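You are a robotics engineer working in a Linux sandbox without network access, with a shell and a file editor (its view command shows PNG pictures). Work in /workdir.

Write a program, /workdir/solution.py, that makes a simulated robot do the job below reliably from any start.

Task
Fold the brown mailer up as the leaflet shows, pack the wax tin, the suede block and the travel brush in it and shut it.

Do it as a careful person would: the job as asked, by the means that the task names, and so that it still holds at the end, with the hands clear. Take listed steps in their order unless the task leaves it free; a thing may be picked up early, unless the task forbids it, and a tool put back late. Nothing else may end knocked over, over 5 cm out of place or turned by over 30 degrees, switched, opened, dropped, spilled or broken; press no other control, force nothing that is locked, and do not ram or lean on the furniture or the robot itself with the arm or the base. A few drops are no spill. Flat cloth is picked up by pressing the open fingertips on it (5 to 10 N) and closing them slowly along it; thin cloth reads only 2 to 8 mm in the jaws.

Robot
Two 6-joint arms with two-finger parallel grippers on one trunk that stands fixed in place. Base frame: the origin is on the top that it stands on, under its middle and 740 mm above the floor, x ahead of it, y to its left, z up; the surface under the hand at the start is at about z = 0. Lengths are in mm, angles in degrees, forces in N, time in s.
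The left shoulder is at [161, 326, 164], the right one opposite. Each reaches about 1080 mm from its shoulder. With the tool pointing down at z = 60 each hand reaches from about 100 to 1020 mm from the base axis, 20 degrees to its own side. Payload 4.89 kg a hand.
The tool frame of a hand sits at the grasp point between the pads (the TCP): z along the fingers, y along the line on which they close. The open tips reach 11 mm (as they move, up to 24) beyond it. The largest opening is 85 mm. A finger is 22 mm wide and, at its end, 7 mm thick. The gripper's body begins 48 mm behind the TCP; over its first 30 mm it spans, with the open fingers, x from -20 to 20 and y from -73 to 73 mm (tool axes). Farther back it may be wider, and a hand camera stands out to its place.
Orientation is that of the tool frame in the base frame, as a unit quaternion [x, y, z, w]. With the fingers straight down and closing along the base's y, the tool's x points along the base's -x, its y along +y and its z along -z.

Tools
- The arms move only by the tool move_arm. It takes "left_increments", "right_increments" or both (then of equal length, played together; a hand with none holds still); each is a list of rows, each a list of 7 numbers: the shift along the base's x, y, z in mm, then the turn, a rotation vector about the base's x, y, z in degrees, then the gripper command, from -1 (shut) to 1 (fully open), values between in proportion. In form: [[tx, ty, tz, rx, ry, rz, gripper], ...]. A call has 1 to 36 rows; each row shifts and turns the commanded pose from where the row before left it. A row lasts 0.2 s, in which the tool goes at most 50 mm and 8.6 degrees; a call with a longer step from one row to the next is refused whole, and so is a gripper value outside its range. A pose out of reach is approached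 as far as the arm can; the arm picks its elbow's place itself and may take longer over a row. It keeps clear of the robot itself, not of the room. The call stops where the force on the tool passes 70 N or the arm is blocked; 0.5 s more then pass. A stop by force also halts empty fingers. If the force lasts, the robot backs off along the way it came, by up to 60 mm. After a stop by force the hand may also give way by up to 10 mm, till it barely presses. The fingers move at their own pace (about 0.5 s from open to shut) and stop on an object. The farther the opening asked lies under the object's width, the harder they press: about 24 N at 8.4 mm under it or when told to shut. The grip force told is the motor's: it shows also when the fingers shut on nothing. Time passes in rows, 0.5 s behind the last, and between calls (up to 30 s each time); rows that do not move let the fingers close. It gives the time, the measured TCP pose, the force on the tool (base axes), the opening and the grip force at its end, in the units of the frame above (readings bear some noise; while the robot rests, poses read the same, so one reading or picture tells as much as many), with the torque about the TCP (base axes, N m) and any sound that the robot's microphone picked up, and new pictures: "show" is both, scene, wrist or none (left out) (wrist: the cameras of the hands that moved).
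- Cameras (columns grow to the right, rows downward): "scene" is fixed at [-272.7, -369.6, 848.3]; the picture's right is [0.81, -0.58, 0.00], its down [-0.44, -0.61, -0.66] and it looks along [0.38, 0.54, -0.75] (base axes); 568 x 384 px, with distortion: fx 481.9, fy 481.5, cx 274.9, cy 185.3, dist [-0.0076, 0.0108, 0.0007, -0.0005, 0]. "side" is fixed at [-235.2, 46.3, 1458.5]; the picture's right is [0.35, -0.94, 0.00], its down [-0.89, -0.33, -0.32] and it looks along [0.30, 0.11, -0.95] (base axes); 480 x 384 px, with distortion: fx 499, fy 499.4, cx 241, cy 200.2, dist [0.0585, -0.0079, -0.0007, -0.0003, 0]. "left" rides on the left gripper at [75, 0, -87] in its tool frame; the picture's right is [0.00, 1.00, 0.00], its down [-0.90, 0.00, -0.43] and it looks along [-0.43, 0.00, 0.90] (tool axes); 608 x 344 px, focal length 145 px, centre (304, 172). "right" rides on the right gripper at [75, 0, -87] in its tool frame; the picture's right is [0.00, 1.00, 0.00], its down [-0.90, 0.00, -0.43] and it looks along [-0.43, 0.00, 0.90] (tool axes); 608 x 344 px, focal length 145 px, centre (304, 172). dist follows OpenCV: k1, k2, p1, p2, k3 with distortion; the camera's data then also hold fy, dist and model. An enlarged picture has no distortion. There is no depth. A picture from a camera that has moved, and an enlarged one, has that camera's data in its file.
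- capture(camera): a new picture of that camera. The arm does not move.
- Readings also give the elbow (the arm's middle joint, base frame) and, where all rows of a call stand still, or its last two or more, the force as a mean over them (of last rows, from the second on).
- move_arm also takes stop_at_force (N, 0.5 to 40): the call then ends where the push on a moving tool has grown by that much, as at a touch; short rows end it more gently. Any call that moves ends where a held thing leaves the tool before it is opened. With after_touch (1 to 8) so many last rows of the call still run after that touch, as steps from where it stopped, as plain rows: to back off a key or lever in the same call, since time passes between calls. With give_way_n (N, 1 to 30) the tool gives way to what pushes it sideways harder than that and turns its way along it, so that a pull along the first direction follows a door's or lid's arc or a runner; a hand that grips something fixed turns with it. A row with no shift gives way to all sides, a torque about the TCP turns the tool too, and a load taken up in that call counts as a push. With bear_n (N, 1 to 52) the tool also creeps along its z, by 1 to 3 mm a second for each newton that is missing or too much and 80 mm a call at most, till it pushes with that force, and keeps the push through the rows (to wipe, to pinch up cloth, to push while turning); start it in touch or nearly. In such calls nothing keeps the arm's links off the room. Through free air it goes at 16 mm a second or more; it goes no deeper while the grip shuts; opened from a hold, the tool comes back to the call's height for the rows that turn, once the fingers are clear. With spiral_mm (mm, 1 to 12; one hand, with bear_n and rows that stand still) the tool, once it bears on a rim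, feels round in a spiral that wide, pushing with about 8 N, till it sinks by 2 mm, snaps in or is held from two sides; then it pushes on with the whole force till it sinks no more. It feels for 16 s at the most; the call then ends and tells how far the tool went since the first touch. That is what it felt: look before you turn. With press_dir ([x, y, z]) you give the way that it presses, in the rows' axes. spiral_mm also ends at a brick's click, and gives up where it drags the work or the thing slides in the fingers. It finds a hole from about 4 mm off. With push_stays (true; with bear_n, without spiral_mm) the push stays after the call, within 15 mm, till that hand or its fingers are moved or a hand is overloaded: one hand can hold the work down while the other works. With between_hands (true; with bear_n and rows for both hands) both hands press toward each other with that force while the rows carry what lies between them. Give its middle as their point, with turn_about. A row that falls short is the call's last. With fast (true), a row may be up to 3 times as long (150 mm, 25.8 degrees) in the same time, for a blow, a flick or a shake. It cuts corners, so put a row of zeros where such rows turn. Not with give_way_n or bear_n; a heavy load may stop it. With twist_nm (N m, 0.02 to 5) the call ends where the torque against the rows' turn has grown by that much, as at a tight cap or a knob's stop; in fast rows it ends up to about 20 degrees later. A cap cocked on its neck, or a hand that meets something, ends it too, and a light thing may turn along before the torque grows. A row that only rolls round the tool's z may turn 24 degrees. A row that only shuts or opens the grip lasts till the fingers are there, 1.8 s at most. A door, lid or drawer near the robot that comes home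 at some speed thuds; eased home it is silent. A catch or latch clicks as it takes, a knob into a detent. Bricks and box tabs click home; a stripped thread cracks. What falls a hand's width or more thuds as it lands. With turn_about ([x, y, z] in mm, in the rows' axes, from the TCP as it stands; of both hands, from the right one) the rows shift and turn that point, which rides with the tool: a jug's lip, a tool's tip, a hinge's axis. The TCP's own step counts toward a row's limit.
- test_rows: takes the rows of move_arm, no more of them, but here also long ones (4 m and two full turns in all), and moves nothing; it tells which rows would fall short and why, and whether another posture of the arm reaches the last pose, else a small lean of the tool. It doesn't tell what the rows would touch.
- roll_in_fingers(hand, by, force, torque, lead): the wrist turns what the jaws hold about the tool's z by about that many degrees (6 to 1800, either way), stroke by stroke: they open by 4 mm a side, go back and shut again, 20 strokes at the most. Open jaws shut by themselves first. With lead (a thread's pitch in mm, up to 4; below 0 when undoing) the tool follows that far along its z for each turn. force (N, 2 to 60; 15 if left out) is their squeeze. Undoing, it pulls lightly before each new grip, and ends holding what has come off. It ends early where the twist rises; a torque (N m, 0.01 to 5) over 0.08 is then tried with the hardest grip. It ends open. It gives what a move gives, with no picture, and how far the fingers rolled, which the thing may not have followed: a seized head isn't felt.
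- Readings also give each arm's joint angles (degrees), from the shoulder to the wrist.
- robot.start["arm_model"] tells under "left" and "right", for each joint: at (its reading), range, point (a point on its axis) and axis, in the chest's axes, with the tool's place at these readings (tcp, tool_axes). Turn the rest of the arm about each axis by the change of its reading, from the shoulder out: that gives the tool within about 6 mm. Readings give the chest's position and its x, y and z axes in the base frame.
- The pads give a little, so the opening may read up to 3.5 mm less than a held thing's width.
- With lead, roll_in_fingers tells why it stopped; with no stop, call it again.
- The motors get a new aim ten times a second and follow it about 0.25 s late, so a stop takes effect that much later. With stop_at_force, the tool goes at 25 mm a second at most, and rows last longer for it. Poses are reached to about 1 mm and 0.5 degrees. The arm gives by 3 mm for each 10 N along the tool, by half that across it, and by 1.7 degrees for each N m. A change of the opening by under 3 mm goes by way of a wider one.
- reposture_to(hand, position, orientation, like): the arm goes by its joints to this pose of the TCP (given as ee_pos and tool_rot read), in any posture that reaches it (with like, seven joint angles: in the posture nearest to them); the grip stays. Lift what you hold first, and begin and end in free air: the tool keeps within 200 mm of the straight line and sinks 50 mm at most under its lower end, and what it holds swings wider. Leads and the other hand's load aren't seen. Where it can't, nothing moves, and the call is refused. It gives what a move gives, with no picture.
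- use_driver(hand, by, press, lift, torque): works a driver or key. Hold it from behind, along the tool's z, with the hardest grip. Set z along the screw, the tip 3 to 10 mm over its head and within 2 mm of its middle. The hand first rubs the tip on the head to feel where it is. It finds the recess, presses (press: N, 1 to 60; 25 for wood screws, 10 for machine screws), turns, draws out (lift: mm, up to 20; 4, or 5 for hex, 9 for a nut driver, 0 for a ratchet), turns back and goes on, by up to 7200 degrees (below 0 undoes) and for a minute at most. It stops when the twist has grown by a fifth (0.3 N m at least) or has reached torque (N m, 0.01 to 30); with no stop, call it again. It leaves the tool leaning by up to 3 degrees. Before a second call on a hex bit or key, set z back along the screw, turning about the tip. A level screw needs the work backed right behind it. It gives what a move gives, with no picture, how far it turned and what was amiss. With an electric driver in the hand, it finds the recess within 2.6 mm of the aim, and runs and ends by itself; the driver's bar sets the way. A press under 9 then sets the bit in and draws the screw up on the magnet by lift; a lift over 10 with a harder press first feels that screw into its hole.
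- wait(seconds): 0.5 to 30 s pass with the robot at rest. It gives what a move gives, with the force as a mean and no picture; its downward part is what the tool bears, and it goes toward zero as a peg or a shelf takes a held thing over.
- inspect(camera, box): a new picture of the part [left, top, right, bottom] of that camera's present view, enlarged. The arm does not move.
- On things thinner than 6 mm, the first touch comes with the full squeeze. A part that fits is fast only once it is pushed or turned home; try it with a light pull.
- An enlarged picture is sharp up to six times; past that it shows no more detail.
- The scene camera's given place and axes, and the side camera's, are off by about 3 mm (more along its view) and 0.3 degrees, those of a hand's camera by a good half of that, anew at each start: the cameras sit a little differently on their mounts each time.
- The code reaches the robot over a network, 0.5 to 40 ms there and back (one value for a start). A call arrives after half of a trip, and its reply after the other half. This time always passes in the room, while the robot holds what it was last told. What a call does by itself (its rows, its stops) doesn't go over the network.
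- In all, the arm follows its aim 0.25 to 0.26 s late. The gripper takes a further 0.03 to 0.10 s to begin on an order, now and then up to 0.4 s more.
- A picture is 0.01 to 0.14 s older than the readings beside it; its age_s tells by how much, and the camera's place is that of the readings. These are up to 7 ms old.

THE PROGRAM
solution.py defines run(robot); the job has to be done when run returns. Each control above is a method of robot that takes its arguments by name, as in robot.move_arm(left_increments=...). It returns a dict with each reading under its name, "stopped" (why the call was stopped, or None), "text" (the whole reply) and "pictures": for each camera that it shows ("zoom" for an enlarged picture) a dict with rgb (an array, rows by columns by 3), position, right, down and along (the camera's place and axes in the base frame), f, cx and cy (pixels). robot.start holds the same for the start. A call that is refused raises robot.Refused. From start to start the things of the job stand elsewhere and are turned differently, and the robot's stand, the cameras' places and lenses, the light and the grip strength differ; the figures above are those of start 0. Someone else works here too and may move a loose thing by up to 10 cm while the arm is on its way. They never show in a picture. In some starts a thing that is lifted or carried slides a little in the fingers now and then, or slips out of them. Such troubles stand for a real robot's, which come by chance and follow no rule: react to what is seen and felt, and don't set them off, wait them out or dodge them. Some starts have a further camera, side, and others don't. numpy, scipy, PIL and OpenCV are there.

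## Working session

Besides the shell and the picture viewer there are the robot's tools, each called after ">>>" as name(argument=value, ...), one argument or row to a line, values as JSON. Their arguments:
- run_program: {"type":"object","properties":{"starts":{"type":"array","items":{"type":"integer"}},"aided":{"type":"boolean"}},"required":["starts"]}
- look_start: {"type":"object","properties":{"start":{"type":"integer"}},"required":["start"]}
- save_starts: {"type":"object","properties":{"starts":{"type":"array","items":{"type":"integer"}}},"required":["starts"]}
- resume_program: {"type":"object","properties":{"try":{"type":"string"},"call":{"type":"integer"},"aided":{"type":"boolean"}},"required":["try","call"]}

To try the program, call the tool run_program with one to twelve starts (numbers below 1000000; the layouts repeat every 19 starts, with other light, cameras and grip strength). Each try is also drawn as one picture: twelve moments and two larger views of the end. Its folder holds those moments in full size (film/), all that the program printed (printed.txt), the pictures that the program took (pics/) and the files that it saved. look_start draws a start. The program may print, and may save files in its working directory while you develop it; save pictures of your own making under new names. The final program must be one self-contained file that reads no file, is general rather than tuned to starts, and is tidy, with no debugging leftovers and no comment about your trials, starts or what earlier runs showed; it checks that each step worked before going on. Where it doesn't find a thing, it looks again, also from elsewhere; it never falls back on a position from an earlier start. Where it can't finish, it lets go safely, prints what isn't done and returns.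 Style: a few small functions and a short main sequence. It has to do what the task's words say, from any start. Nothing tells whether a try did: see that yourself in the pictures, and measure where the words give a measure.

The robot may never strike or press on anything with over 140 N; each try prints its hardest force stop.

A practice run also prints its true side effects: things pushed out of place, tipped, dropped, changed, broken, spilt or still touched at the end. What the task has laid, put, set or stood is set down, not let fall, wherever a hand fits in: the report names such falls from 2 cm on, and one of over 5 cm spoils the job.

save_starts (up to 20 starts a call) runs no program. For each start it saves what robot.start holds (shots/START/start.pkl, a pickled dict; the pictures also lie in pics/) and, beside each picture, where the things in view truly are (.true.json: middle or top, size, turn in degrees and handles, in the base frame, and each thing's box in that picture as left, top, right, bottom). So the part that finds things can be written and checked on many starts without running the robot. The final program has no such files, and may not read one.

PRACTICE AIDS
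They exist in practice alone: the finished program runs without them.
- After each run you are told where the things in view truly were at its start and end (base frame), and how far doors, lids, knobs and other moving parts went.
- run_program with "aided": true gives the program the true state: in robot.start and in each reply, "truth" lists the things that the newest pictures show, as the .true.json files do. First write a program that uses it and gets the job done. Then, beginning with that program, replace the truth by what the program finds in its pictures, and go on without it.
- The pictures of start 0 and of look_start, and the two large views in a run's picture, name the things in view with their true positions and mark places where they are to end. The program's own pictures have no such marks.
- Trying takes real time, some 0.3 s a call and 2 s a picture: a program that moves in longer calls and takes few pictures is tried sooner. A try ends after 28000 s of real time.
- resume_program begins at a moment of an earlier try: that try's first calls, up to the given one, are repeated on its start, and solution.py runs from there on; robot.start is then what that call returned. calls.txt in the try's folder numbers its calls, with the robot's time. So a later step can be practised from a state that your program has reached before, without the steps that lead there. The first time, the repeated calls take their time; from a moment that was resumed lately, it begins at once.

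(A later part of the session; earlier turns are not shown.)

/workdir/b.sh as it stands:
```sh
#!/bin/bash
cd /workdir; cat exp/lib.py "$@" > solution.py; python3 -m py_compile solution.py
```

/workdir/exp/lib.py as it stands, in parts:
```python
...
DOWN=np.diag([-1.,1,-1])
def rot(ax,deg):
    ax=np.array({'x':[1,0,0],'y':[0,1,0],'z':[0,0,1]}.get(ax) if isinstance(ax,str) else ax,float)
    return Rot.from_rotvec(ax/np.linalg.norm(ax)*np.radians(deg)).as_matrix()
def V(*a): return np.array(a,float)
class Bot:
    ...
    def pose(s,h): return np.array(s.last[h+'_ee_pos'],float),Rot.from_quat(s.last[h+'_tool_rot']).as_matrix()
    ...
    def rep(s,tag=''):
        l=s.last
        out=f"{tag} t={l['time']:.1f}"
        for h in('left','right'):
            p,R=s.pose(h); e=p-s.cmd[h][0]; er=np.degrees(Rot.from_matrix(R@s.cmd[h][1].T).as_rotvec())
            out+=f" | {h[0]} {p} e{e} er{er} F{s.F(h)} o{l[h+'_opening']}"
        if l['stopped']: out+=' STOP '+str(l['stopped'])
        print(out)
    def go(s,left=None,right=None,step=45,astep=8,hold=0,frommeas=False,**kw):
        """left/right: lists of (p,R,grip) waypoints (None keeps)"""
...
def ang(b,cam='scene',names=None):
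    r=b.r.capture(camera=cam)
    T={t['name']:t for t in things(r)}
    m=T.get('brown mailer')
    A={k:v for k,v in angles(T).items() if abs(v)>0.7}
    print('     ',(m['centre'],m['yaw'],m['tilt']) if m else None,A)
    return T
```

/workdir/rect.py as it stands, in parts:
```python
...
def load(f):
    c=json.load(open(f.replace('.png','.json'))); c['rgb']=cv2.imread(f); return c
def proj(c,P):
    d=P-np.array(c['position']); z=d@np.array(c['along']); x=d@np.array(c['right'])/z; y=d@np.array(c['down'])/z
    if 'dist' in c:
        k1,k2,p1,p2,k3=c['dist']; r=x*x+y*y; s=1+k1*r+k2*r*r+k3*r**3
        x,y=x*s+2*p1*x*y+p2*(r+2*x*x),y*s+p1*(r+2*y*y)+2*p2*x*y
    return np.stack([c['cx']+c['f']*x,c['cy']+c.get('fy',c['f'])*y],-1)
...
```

```bash
cd /workdir; python3 - <<'E'
import re
s=open('exp/lib.py').read()
s=s.replace("        print(out)\n","        log(out)\n").replace("    print('     ',(m","    log('     ',(m")
s=s.replace("def V(*a)","def log(*a):\n    with open('log.txt','a') as f: print(*a,file=f)\ndef V(*a)")
s+='''
def proj(c,P):
    d=np.array(P)-np.array(c['position']); z=d@np.array(c['along'])
    return np.stack([c['cx']+c['f']*(d@np.array(c['right']))/z,c['cy']+c['f']*(d@np.array(c['down']))/z],-1)
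'''
open('exp/lib.py','w').write(s)
E
cat > exp/e8.py <<'E'
def run(robot):
    b=Bot(robot)
    c=robot.start['pictures']['side']; log(c['position'],c['along'])
    P=V(380,-330,200)
    d=P-c['position']; az=np.degrees(np.arctan2(d[1],d[0]))
    el=np.degrees(np.arctan2(-d[2],np.hypot(d[0],d[1]))); log(az,el)
    T=rot('z',az)@rot('y',el)@rot('z',-az)
    k=round(az/90)*90
    for i,(yaw,g) in enumerate(((0,1),(0,-0.35),(0,-1),(90,-1))):
        R=T@rot('z',az-k+yaw)@DOWN
        b.go(right=(P,R,g),hold=4); b.rep()
        u=proj(c,P-R[:,2]*70); s=c['f']/np.linalg.norm(d)*150
        r=robot.inspect(camera='side',box=[int(u[0]-s),int(u[1]-s*.8),int(u[0]+s),int(u[1]+s*.8)])
        pickle.dump((r['pictures']['zoom'],b.pose('right'),b.last['right_opening']),open(f'z{i}.pkl','wb'))
    # mast
    u=proj(c,V(0,0,100)); robot.inspect(camera='side',box=[int(u[0]-s*1.3),int(u[1]-s),int(u[0]+s*1.3),int(u[1]+s)])
E
./b.sh exp/e8.py
```

```text
(no output)
```

>>> run_program(
  starts=[13],
)

```text
start 13: the program ran to its end; ended at 10 s after 9 calls; force stops 0; side effects: none; picture: runs/010_start13/film.png
truly, at the start (base frame, mm): brown mailer middle [153.0, -58.0, 1.0], turned -120.0 degrees; wax tin middle [310.0, -226.0, 11.0], turned 14.0 degrees; brown mailer inside top [156.0, -60.0, 2.0], turned -120.0 degrees; suede block middle [115.0, 152.0, 8.0], turned -87.0 degrees; travel brush middle [112.0, -213.0, 13.0], turned 33.0 degrees; brown mailer left lid wing middle [340.0, -51.0, 1.0], turned to 0.0 degrees (shut 90.0, open 0.0); brown mailer tuck flap middle [354.0, -176.0, 1.0], turned to -0.0 degrees (shut 90.0, open 0.0); brown mailer left back ear middle [273.0, -7.0, 1.0], turned to 0.0 degrees (shut 90.0, open 0.0);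 brown mailer lid middle [289.0, -138.0, 1.0], turned to -0.0 degrees (shut 90.0, open 0.0)
truly, at the end (base frame, mm): brown mailer middle [153.0, -58.0, 1.0], turned -120.0 degrees; wax tin middle [310.0, -226.0, 11.0], turned 14.0 degrees; brown mailer inside top [156.0, -60.0, 2.0], turned -120.0 degrees; suede block middle [115.0, 152.0, 8.0], turned -87.0 degrees; travel brush middle [112.0, -213.0, 13.0], turned 33.0 degrees; brown mailer tuck flap middle [354.0, -176.0, 1.0], turned to -0.0 degrees (shut 90.0, open 0.0); brown mailer right lid wing middle [239.0, -225.0, 1.0], turned to 0.0 degrees (shut 90.0, open 0.0); brown mailer lid middle [289.0, -138.0, 1.0], turned to -0.0 degrees (shut 90.0, open 0.0); brown mailer right back ear middle [167.0, -187.0, 1.0], turned to -0.0 degrees (shut 90.0, open 0.0); brown mailer back wall middle [222.0, -98.0, 1.0], turned to -0.0 degrees (shut 90.0, open 0.0); brown mailer left lid wing middle [340.0, -51.0, 1.0], turned to 0.0 degrees (shut 90.0, open 0.0); brown mailer right outer wall middle [94.0, -159.0, 1.0], turned to -0.0 degrees (shut 90.0, open 0.0); brown mailer right wall top middle [77.0, -188.0, 1.0], turned to -0.0 degrees (shut 90.0, open 0.0); brown mailer right inner wall middle [61.0, -216.0, 1.0], turned to 0.0 degrees (shut 90.0, open 0.0); brown mailer left back ear middle [273.0, -7.0, 1.0], turned to 0.0 degrees (shut 90.0, open 0.0)
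truly, parts that move: brown mailer left lid wing turns from 90 (shut) to 0 (open) degrees: 0 at the start, 0 to 0 on the way, 0 at the end; brown mailer tuck flap turns from 90 (shut) to 0 (open) degrees: -0 at the start, -0 to -0 on the way, -0 at the end; brown mailer left back ear turns from 90 (shut) to 0 (open) degrees: 0 at the start, 0 to 0 on the way, 0 at the end; brown mailer lid turns from 90 (shut) to 0 (open) degrees: -0 at the start, -0 to -0 on the way, -0 at the end; brown mailer right lid wing turns from 90 (shut) to 0 (open) degrees: 0 at the start, 0 to 0 on the way, 0 at the end; brown mailer right back ear turns from 90 (shut) to 0 (open) degrees: -0 at the start, -0 to -0 on the way, -0 at the end; brown mailer back wall turns from 90 (shut) to 0 (open) degrees: -0 at the start, -0 to -0 on the way, -0 at the end; brown mailer right outer wall turns from 90 (shut) to 0 (open) degrees: -0 at the start, -0 to -0 on the way, -0 at the end
```

```bash
cd /workdir; d=$(ls -d runs/* | tail -1); ls $d; cat $d/log.txt | cut -c1-200; python3 - $d <<'E'
import sys,pickle,cv2,numpy as np
from rect import proj
ims=[]
for i in range(4):
    c,(p,R),o=pickle.load(open(f'{sys.argv[1]}/z{i}.pkl','rb'))
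    ax=0 if abs(R[:,0]@c['along'])<0.5 else 1
    s=3.2
    A,Z=np.meshgrid(np.arange(-120,120,1/s),np.arange(-190,40,1/s))
    P=p+A[...,None]*R[:,ax]+Z[...,None]*R[:,2]
    uv=proj(c,P).astype(np.float32)-.5
    im=cv2.remap(c['rgb'][...,::-1],uv[...,0],uv[...,1],cv2.INTER_CUBIC)
    im=(255*(im/255.)**0.6).astype(np.uint8); o2=im.copy()
    for a in range(-120,120,20):
        cv2.line(o2,(int((a+120)*s),0),(int((a+120)*s),2000),(0,0,255),1); cv2.putText(im,str(a),(int((a+120)*s),12),0,.4,(0,0,0))
    for z in range(-180,40,20):
        cv2.line(o2,(0,int((z+190)*s)),(2000,int((z+190)*s)),(0,0,255),1); cv2.putText(im,str(z),(0,int((z+190)*s)),0,.4,(0,0,0))
    im=cv2.addWeighted(im,.75,o2,.25,0); cv2.putText(im,'xy'[ax]+f' o{o}',(40,50),0,.8,(0,0,0),2); ims.append(im)
cv2.imwrite('v/a.png',np.vstack([np.hstack(ims[:2]),np.hstack(ims[2:])]))
E
```

```text
calls.txt
film
film.png
log.txt
pics
printed.txt
solution.py
z0.pkl
z1.pkl
z2.pkl
z3.pkl
[ -932.1 -1917.4   610. ] [ 0.6  0.8 -0.2]
50.423825949971686 11.2592210068204
 t=2.6 | l [560.2 -29.7 316.6] e[ 0.   0.1 -0.1] er[0. 0. 0.] F[ 1.1  0.  -0.5] o85.2 | r [ 380.5 -330.3  201.2] e[ 0.5 -0.3  1.2] er[0.1 0.1 0.1] F[-0.4 -0.5 -1. ] o85.1
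 t=4.6 | l [560.2 -29.8 316.6] e[ 0.   0.  -0.1] er[0. 0. 0.] F[-0.9 -0.3  0.8] o85.2 | r [ 380.5 -330.3  201.1] e[ 0.5 -0.3  1.1] er[0.1 0.1 0.1] F[ 0.1 -0.2  0.3] o27.1
 t=6.3 | l [560.2 -29.8 316.6] e[ 0.   0.  -0.1] er[0. 0. 0.] F[-0.1  0.3  0. ] o85.2 | r [ 380.5 -330.3  201.1] e[ 0.5 -0.3  1.1] er[0.1 0.1 0.1] F[0.2 0.2 0.6] o0.0
 t=10.2 | l [560.2 -29.8 316.6] e[ 0.   0.  -0.1] er[0. 0. 0.] F[-1.   0.1 -0.1] o85.2 | r [ 379.5 -330.7  200.5] e[-0.5 -0.7  0.5] er[-0.2 -0.2  0.2] F[-0.2  0.4 -0.5] o0.0
```

View /workdir/v/a.png

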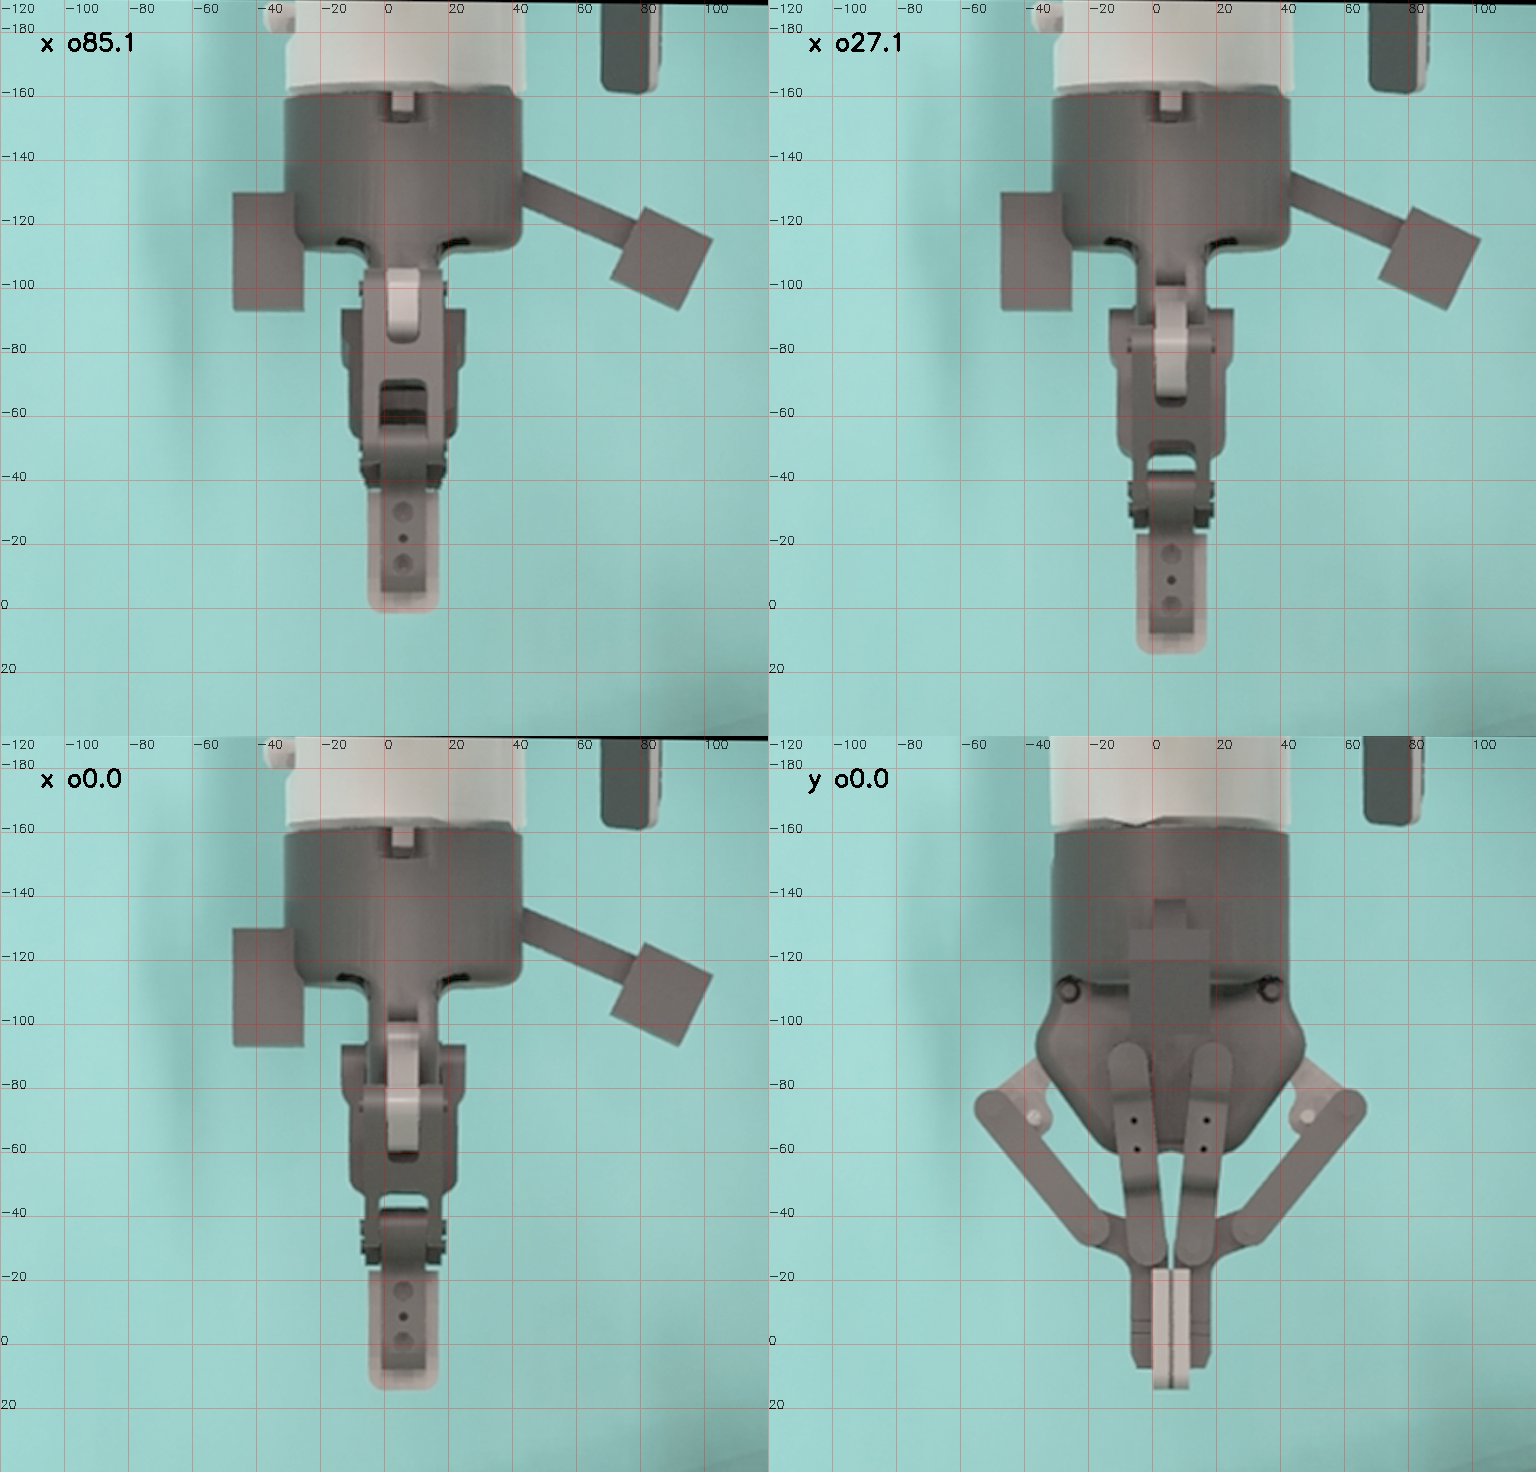

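```bash
cd /workdir; cat > exp/e9.py <<'E'
def run(robot):
    b=Bot(robot); b.rep('start')
    hx=405+11; y=42
    def at(a,h): return V(hx+h/np.tan(np.radians(a)),y,24+h)
    r=robot.wait(seconds=4); log('free',r['left_mean force'])
    b.go(left=[(V(hx+40,y,24+20),),(at(90,30),),(at(150,16),)],step=14); b.rep('150'); ang(b)
    for i in range(10):
        r=robot.wait(seconds=6); log(r['time'],r['left_mean force'])
    ang(b)
    b.go(left=[(at(90,35),),(V(450,y,55),)],step=25); ang(b)
E
./b.sh exp/e9.py
```

```text
(no output)
```

>>> resume_program(
  try="runs/007_start10",
  call=35,
  aided=true,
)

```text
start 10: the program ran to its end; ended at 113 s after 16 calls; force stops 0; side effects: care box back is still touched; care box lid is still touched; picture: runs/011_start10/film.png
truly, at the start (base frame, mm): brown mailer middle [200.0, 42.0, 1.0], turned -90.0 degrees; wax tin middle [120.0, -162.0, 9.0], turned -101.0 degrees; brown mailer inside top [204.0, 42.0, 2.0], turned -90.0 degrees; suede block middle [181.0, 374.0, 8.0], turned 127.0 degrees; travel brush middle [28.0, -180.0, 11.0], turned -127.0 degrees; mailer leaflet middle [475.0, 472.0, 133.0], turned -90.0 degrees; brown mailer right lid wing middle [358.0, -58.0, 1.0], turned to 0.0 degrees (shut 90.0, open 0.0); brown mailer tuck flap middle [433.0, 42.0, 1.0], turned to -0.0 degrees (shut 90.0, open 0.0); brown mailer left lid wing middle [358.0, 143.0, 1.0], turned to 0.0 degrees (shut 90.0, open 0.0); brown mailer lid middle [358.0, 42.0, 1.0], turned to -0.0 degrees (shut 90.0, open 0.0); brown mailer right back ear middle [277.0, -62.0, 1.0], turned to 0.0 degrees (shut 90.0, open 0.0); brown mailer left back ear middle [278.0, 147.0, 1.0], turned to 0.0 degrees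 (shut 90.0, open 0.0); brown mailer back wall middle [279.0, 42.0, 1.0], turned to -0.0 degrees (shut 90.0, open 0.0)
truly, at the end (base frame, mm): brown mailer middle [200.0, 43.0, 1.0], turned -90.0 degrees; wax tin middle [120.0, -162.0, 9.0], turned -101.0 degrees; brown mailer inside top [204.0, 43.0, 2.0], turned -90.0 degrees; suede block middle [181.0, 374.0, 8.0], turned 127.0 degrees; travel brush middle [28.0, -180.0, 11.0], turned -127.0 degrees; brown mailer back wall middle [279.0, 43.0, 1.0], turned to -0.0 degrees (shut 90.0, open 0.0); brown mailer tuck flap middle [404.0, 43.0, 29.0], turned to 91.2 degrees (shut 90.0, open 0.0); brown mailer lid middle [358.0, 43.0, 1.0], turned to 0.1 degrees (shut 90.0, open 0.0); brown mailer right back ear middle [277.0, -62.0, 1.0], turned to 0.3 degrees (shut 90.0, open 0.0); brown mailer right lid wing middle [358.0, -58.0, 1.0], turned to 0.2 degrees (shut 90.0, open 0.0); brown mailer left back ear middle [277.0, 147.0, 1.0], turned to 0.3 degrees (shut 90.0, open 0.0); brown mailer left lid wing middle [358.0, 143.0, 1.0], turned to 0.2 degrees (shut 90.0, open 0.0); brown mailer right outer wall middle [200.0, -74.0, 1.0], turned to 0.0 degrees (shut 90.0, open 0.0); brown mailer left outer wall middle [200.0, 160.0, 1.0], turned to 0.0 degrees (shut 90.0, open 0.0); brown mailer front wall middle [121.0, 43.0, 1.0], turned to -0.0 degrees (shut 90.0, open 0.0); brown mailer left wall top middle [200.0, 193.0, 1.0], turned to -0.0 degrees (shut 90.0, open 0.0)
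truly, parts that move: brown mailer right lid wing turns from 90 (shut) to 0 (open) degrees: 0 at the start, 0 to 0.2 on the way, 0.2 at the end; brown mailer tuck flap turns from 90 (shut) to 0 (open) degrees: -0 at the start, -0 to 152.4 on the way, 91.2 at the end; brown mailer left lid wing turns from 90 (shut) to 0 (open) degrees: 0 at the start, 0 to 0.2 on the way, 0.2 at the end; brown mailer lid turns from 90 (shut) to 0 (open) degrees: -0 at the start, -0 to 0.1 on the way, 0.1 at the end; brown mailer right back ear turns from 90 (shut) to 0 (open) degrees: 0 at the start, 0 to 0.3 on the way, 0.3 at the end; brown mailer left back ear turns from 90 (shut) to 0 (open) degrees: 0 at the start, 0 to 0.3 on the way, 0.3 at the end; brown mailer back wall turns from 90 (shut) to 0 (open) degrees: -0 at the start, -0 to -0 on the way, -0 at the end; brown mailer right outer wall turns from 90 (shut) to 0 (open) degrees: 0 at the start, 0 to 0 on the way, 0 at the end
```

```bash
cd /workdir; d=$(ls -d runs/* | tail -1); cut -c1-120 $d/log.txt
```

```text
start t=40.0 | l [469.3  43.   50.4] e[0. 0. 0.] er[0. 0. 0.] F[-0.2 -0.2  0.3] o0.1 | r [299.4  31.1  24.1] e[0. 0. 0.]
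free [-0.01, 0.04, 0.08]
150 t=46.7 | l [386.9  41.1  41.1] e[-1.4 -0.9  1.1] er[ 0.  -0.2  0. ] F[0.8 1.2 2.4] o0.1 | r [299.5  31.1  24.1] e[0.
      ([199.0, 43.0, 1.0], -90.0, 0) {'tuck flap': 152.0}
53.2 [0.12, -0.37, 1.67]
59.8 [0.47, -0.07, 1.57]
66.3 [0.7, -0.05, 1.34]
72.8 [0.75, -0.22, 1.3]
79.3 [1.02, 0.03, 1.29]
85.8 [0.99, 0.06, 1.23]
92.4 [1.08, 0.07, 1.19]
98.9 [1.13, -0.04, 1.22]
105.4 [1.31, -0.03, 1.17]
112.0 [1.31, -0.04, 1.12]
      ([200.0, 43.0, 1.0], -90.0, 0) {'tuck flap': 152.4}
      ([200.0, 43.0, 1.0], -90.0, 0) {'tuck flap': 91.2}
```

```bash
cd /workdir; ls; cat b.sh; cat exp/lib.py; ls exp runs; cat rect.py geo.py
```

```text
__pycache__
b.sh
exp
geo.py
pics
rect.py
runs
shots
solution.py
start0
v
#!/bin/bash
cd /workdir; cat exp/lib.py "$@" > solution.py; python3 -m py_compile solution.py
import numpy as np, cv2, pickle
from scipy.spatial.transform import Rotation as Rot, Slerp
np.set_printoptions(precision=1,suppress=True,linewidth=200)
DOWN=np.diag([-1.,1,-1])
def rot(ax,deg):
    ax=np.array({'x':[1,0,0],'y':[0,1,0],'z':[0,0,1]}.get(ax) if isinstance(ax,str) else ax,float)
    return Rot.from_rotvec(ax/np.linalg.norm(ax)*np.radians(deg)).as_matrix()
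def log(*a):
    with open('log.txt','a') as f: print(*a,file=f)
def V(*a): return np.array(a,float)
class Bot:
    def __init__(s,robot):
        s.r=robot; s.last=robot.start
        s.grip={h:np.clip(robot.start[h+'_opening']/42.5-1,-1,1) for h in('left','right')}
        for h in s.grip:
            if s.grip[h]<-0.9: s.grip[h]=-1
        s.cmd={h:s.pose(h) for h in s.grip}
    def pose(s,h): return np.array(s.last[h+'_ee_pos'],float),Rot.from_quat(s.last[h+'_tool_rot']).as_matrix()
    def F(s,h): return np.array(s.last[h+'_ft_force'])
    def rep(s,tag=''):
        l=s.last
        out=f"{tag} t={l['time']:.1f}"
        for h in('left','right'):
            p,R=s.pose(h); e=p-s.cmd[h][0]; er=np.degrees(Rot.from_matrix(R@s.cmd[h][1].T).as_rotvec())
            out+=f" | {h[0]} {p} e{e} er{er} F{s.F(h)} o{l[h+'_opening']}"
        if l['stopped']: out+=' STOP '+str(l['stopped'])
        log(out)
    def go(s,left=None,right=None,step=45,astep=8,hold=0,frommeas=False,**kw):
        """left/right: lists of (p,R,grip) waypoints (None keeps)"""
        W={h:w for h,w in(('left',left),('right',right)) if w is not None}
        W={h:([w] if isinstance(w,tuple) else w) for h,w in W.items()}
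        n=max(len(w) for w in W.values())
        cur={h:(s.pose(h) if frommeas else s.cmd[h])+(s.grip[h],) for h in W}
        rows={h:[] for h in W}
        for i in range(n):
            nx={}
            for h,w in W.items():
                t=w[min(i,len(w)-1)]; t=tuple(t)+(None,)*(3-len(t))
                nx[h]=tuple(c if v is None else v for c,v in zip(cur[h],t))
            d={h:(np.array(nx[h][0],float)-cur[h][0],np.degrees(Rot.from_matrix(nx[h][1]@cur[h][1].T).as_rotvec())) for h in W}
            k=int(max(1,*[np.ceil(max(np.linalg.norm(a)/step,np.linalg.norm(b)/astep)-1e-6) for a,b in d.values()]))
            for h in W:
                for j in range(k):
                    rows[h].append([*(d[h][0]/k),*(d[h][1]/k),float(cur[h][2]+(nx[h][2]-cur[h][2])*(j+1)/k)])
            cur={h:(np.array(nx[h][0],float),nx[h][1],nx[h][2]) for h in W}
        for h in W: rows[h]+=[[0]*6+[float(cur[h][2])]]*hold
        N=len(next(iter(rows.values())))
        for a in range(0,N,36):
            k2=dict(kw)
            if a+36<N: k2.pop('show',None)
            s.last=s.r.move_arm(**{h+'_increments':[[float(x) for x in r] for r in rows[h][a:a+36]] for h in W},**k2)
            if s.last['stopped']: break
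        for h in W:
            s.grip[h]=cur[h][2]
            s.cmd[h]=s.pose(h) if (s.last['stopped'] or 'bear_n' in kw) else cur[h][:2]
        return s.last
    def truth(s,cams=('scene','side')):
        T={}
        for c in cams:
            r=s.r.capture(camera=c)
            for t in things(r): T[t['name']]=t
        return T
def things(r):
    t=r.get('truth')
    if t is None: return []
    if isinstance(t,dict): t=t.get('things',t)
    return t
def angles(T): return {n.replace('brown mailer ',''):t['now'] for n,t in T.items() if 'now' in t}
def tipP(tip,R,L=24.5,off=(0,0)):
    return np.array(tip,float)-R@V(off[0],off[1],L)
def ang(b,cam='scene',names=None):
    r=b.r.capture(camera=cam)
    T={t['name']:t for t in things(r)}
    m=T.get('brown mailer')
    A={k:v for k,v in angles(T).items() if abs(v)>0.7}
    log('     ',(m['centre'],m['yaw'],m['tilt']) if m else None,A)
    return T

def proj(c,P):
    d=np.array(P)-np.array(c['position']); z=d@np.array(c['along'])
    return np.stack([c['cx']+c['f']*(d@np.array(c['right']))/z,c['cy']+c['f']*(d@np.array(c['down']))/z],-1)
exp:
e1.py
e2.py
e3.py
e4.py
e5.py
e6.py
e7.py
e8.py
e9.py
lib.py

runs:
002_start11
003_start10
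004_start10
005_start10
006_start10
007_start10
008_start10
009_start0
009_start11
009_start14
009_start15
009_start16
009_start8
010_start13
011_start10
import cv2,json,numpy as np,sys
def load(f):
    c=json.load(open(f.replace('.png','.json'))); c['rgb']=cv2.imread(f); return c
def proj(c,P):
    d=P-np.array(c['position']); z=d@np.array(c['along']); x=d@np.array(c['right'])/z; y=d@np.array(c['down'])/z
    if 'dist' in c:
        k1,k2,p1,p2,k3=c['dist']; r=x*x+y*y; s=1+k1*r+k2*r*r+k3*r**3
        x,y=x*s+2*p1*x*y+p2*(r+2*x*x),y*s+p1*(r+2*y*y)+2*p2*x*y
    return np.stack([c['cx']+c['f']*x,c['cy']+c.get('fy',c['f'])*y],-1)
def rect(c,ctr,yaw,xr,yr,s,z=1.5,grid=10):
    a=np.radians(yaw); X,Y=np.meshgrid(np.arange(xr[0],xr[1],1/s),np.arange(yr[1],yr[0],-1/s))
    P=np.stack([ctr[0]+X*np.cos(a)-Y*np.sin(a),ctr[1]+X*np.sin(a)+Y*np.cos(a),X*0+z],-1)
    uv=proj(c,P).astype(np.float32)-0.5
    im=cv2.remap(c['rgb'],uv[...,0],uv[...,1],cv2.INTER_CUBIC)
    if grid:
        o=im.copy()
        for x in range(int(np.ceil(xr[0]/grid))*grid,xr[1],grid):
            u=int((x-xr[0])*s); cv2.line(o,(u,0),(u,im.shape[0]),(255,255,255),1)
            if x%(2*grid)==0: cv2.putText(im,str(x),(u-12,12),0,0.4,(0,255,255),1);cv2.putText(o,str(x),(u-12,12),0,0.4,(0,255,255),1)
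        for y in range(int(np.ceil(yr[0]/grid))*grid,yr[1],grid):
            v=int((yr[1]-y)*s); cv2.line(o,(0,v),(im.shape[1],v),(255,255,255),1)
            if y%(2*grid)==0: cv2.putText(im,str(y),(0,v+4),0,0.4,(0,255,255),1);cv2.putText(o,str(y),(0,v+4),0,0.4,(0,255,255),1)
        im=cv2.addWeighted(im,0.8,o,0.2,0)
    return im
import json,glob,numpy as np,collections
acc=collections.defaultdict(lambda:collections.defaultdict(list))
for i in range(19):
    th={}
    for f in glob.glob(f'shots/{i}/pics/*.true.json'):
        for t in json.load(open(f))['things']: th[t['name']]=t
    m=th['brown mailer'];c=np.array(m['centre']);a=np.radians(m['yaw'])
    R=np.array([[np.cos(a),-np.sin(a),0],[np.sin(a),np.cos(a),0],[0,0,1]])
    for n,t in th.items():
        if not n.startswith('brown'):continue
        for k in ['centre','top','pivot']:
            if k in t: acc[n][k].append(R.T@(np.array(t[k])-c*[1,1,0]))
        if 'handles' in t: acc[n]['h'].append(R.T@(np.array(t['handles'][0])-c*[1,1,0]))
        if 'axis' in t: acc[n]['axis'].append(R.T@np.array(t['axis']))
    print(i,'mast in blank frame',(R.T@(-c)).round(0), 'items',[(R.T@(np.array(th[n]['centre'])-c)).round(0)[:2].tolist() for n in ['wax tin','suede block','travel brush']], (R.T@(np.array(th['mailer leaflet']['centre'])-c)).round(0) if 'mailer leaflet' in th else '')
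for n,d in sorted(acc.items()):
    print(n,{k:np.mean(v,0).round(1).tolist() for k,v in d.items()},len(list(d.values())[0]))
```

View /workdir/start0/pics/000_scene.png

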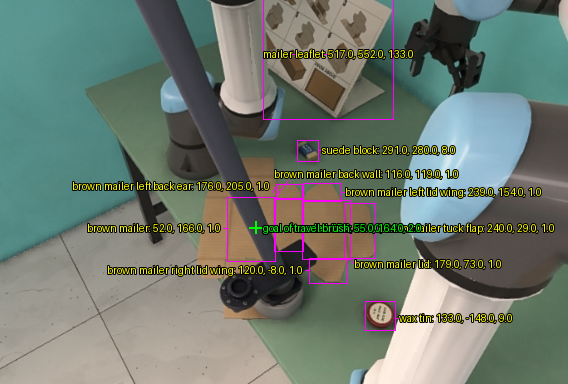

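```bash
cd /workdir; python3 geo.py | tail -22 | cut -c1-230; python3 - <<'E'
import json
for t in json.load(open('/workdir/shots/10/pics/000_scene.true.json'))['things'] if False else []: pass
import glob
seen=set()
for f in glob.glob('/workdir/shots/10/pics/*.true.json'):
    for t in json.load(open(f))['things']:
        if t['name'] in seen: continue
        seen.add(t['name'])
        if t['name'] in('brown mailer','brown mailer lid','wax tin','travel brush','suede block','brown mailer right inner wall','mailer leaflet'): print({k:v for k,v in t.items() if k!='box'})
print(seen)
E
cat exp/e6.py | head -50
```

```text
15 mast in blank frame [134. 104.  -1.] items [[247.0, -119.0], [-262.0, -167.0], [286.0, 73.0]] 
16 mast in blank frame [180. -14.  -1.] items [[313.0, -60.0], [-221.0, -79.0], [381.0, -199.0]] 
17 mast in blank frame [ -27. -175.   -1.] items [[277.0, 39.0], [-223.0, -184.0], [234.0, 181.0]] 
18 mast in blank frame [ 109. -149.   -1.] items [[383.0, 105.0], [-285.0, 17.0], [254.0, 231.0]] [-398.  243.  132.]
brown mailer {'centre': [0.0, 0.0, 1.0]} 19
brown mailer back wall {'centre': [0.3, 79.7, 1.0], 'pivot': [0.2, 48.6, 1.0], 'axis': [1.0, -0.0, 0.0]} 9
brown mailer front wall {'centre': [0.2, -79.0, 1.0], 'pivot': [0.2, -48.9, 1.0], 'axis': [-1.0, -0.0, 0.0]} 3
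brown mailer inside {'top': [0.1, 3.9, 2.0]} 19
brown mailer left back ear {'centre': [-104.2, 78.2, 1.0], 'pivot': [-83.1, 80.3, 1.0], 'h': [-119.6, 74.4, 1.0], 'axis': [0.0, 1.0, 0.0]} 10
brown mailer left front ear {'centre': [-104.2, -78.2, 1.0], 'pivot': [-83.1, -80.3, 1.0], 'h': [-119.9, -74.4, 1.0], 'axis': [-0.0, 1.0, 0.0]} 3
brown mailer left inner wall {'centre': [-182.7, 1.3, 1.0], 'pivot': [-152.3, 0.8, 1.0], 'h': [-205.9, 0.9, 1.0], 'axis': [0.0, 1.0, 0.0]} 4
brown mailer left lid wing {'centre': [-100.3, 158.6, 1.0], 'pivot': [-77.3, 157.4, 1.0], 'h': [-123.1, 167.6, 1.0], 'axis': [0.0, 1.0, 0.0]} 13
brown mailer left outer wall {'centre': [-117.1, 0.5, 1.0], 'pivot': [-85.8, 0.3, 1.0], 'axis': [0.0, 1.0, 0.0]} 3
brown mailer left wall top {'centre': [-150.2, 0.6, 1.0], 'pivot': [-147.7, 1.0, 1.0], 'axis': [0.0, 1.0, 0.0]} 4
brown mailer lid {'centre': [0.4, 158.1, 1.0], 'pivot': [0.2, 110.4, 1.0], 'axis': [1.0, -0.0, 0.0]} 15
brown mailer right back ear {'centre': [104.5, 77.6, 1.0], 'pivot': [83.5, 80.0, 1.0], 'h': [120.0, 73.8, 1.0], 'axis': [-0.0, -1.0, 0.0]} 8
brown mailer right front ear {'centre': [104.8, -78.0, 1.0], 'pivot': [84.0, -79.9, 1.0], 'h': [120.1, -73.8, 1.0], 'axis': [0.0, -1.0, 0.0]} 3
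brown mailer right inner wall {'centre': [183.0, 0.3, 1.0], 'pivot': [152.3, -0.0, 1.0], 'h': [205.8, 0.4, 1.0], 'axis': [0.0, -1.0, 0.0]} 3
brown mailer right lid wing {'centre': [100.5, 158.3, 1.0], 'pivot': [77.6, 157.1, 1.0], 'h': [123.5, 167.3, 1.0], 'axis': [-0.0, -1.0, 0.0]} 14
brown mailer right outer wall {'centre': [117.1, 0.0, 1.0], 'pivot': [85.8, 0.2, 1.0], 'axis': [0.0, -1.0, 0.0]} 3
brown mailer right wall top {'centre': [150.5, 0.6, 1.0], 'pivot': [147.8, 1.1, 1.0], 'axis': [0.0, -1.0, 0.0]} 2
brown mailer tuck flap {'centre': [0.3, 233.2, 1.0], 'pivot': [0.2, 205.3, 1.0], 'h': [0.4, 253.3, 1.0], 'axis': [1.0, -0.0, 0.0]} 15
{'name': 'brown mailer', 'centre': [200.0, 42.0, 1.0], 'size': [171.0, 97.0, 2.0], 'yaw': -90.0, 'tilt': 0, 'foot_top_z': [0.0, 2.0]}
{'name': 'wax tin', 'centre': [120.0, -162.0, 9.0], 'size': [52.0, 52.0, 17.0], 'yaw': -101.0, 'tilt': 0, 'foot_top_z': [0.0, 17.0]}
{'name': 'suede block', 'centre': [181.0, 374.0, 8.0], 'size': [58.0, 27.0, 16.0], 'yaw': 127.0, 'tilt': 0, 'foot_top_z': [0.0, 16.0]}
{'name': 'travel brush', 'centre': [28.0, -180.0, 11.0], 'size': [80.0, 28.0, 22.0], 'yaw': -127.0, 'tilt': 0, 'foot_top_z': [0.0, 22.0]}
{'name': 'mailer leaflet', 'centre': [475.0, 472.0, 133.0], 'size': [420.0, 193.0, 265.0], 'yaw': -90.0, 'tilt': 0, 'foot_top_z': [0.0, 265.0]}
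{'name': 'brown mailer lid', 'centre': [358.0, 42.0, 1.0], 'moves': 'turns', 'axis': [0.0, -1.0, 0.0], 'pivot': [310.0, 42.0, 1.0], 'now': -0.0, 'shut_open': [90.0, 0.0]}
{'brown mailer right lid wing', 'brown mailer left back ear', 'brown mailer lid', 'suede block', 'brown mailer back wall', 'brown mailer inside', 'brown mailer right back ear', 'travel brush', 'brown mailer', 'brown mailer tuck flap', 'mailer leaflet', 'brown mailer left lid wing', 'wax tin'}
def run(robot):
    b=Bot(robot); b.rep('start')
    b.cmd['right']=(b.cmd['right'][0]-[0,0,6],b.cmd['right'][1])
    hx=405+11; y=42
    def at(a,h): return V(hx+h/np.tan(np.radians(a)),y,24+h)
    def rel():
        b.go(left=[(at(150,22),),(at(90,35),),(V(450,y,55),)],step=25); ang(b)
    b.go(left=[(V(hx+40,y,24+20),),(at(90,30),),(at(150,22),)],step=14); b.rep('150'); ang(b)
    robot.wait(seconds=10)
    rel()
    b.go(left=[(at(90,30),),(at(150,22),)],step=14)
    b.go(left=(V(hx-38,y,20),),stop_at_force=8,step=3); b.rep('flat'); ang(b)
    b.go(right=(b.cmd['right'][0]-[0,0,5],),step=3); b.rep('press')
    rel()
    b.go(left=[(at(90,30),),(at(150,22),),(V(hx-38,y,29),),(V(hx-14,y,29),),(V(hx-14,y,19),)],step=8,hold=2); b.rep('crease'); ang(b)
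    b.go(left=(V(hx-30,y,30),),step=8)
    rel()
    # reverse bend
    b.go(left=[(V(450,y,110),),(V(370,y,110),),(V(370,y,55),),(V(420,y,55),),(V(435,y,45),)],step=20); b.rep('rev'); ang(b)
    b.go(left=[(V(370,y,55),)],step=20); ang(b)
    b.go(left=[(V(420,y,55),),(V(435,y,45),),(V(440,y,28),)],step=15); b.rep('rev'); ang(b)
    b.go(left=[(V(420,y,55),),(V(370,y,55),)],step=20); ang(b)
```

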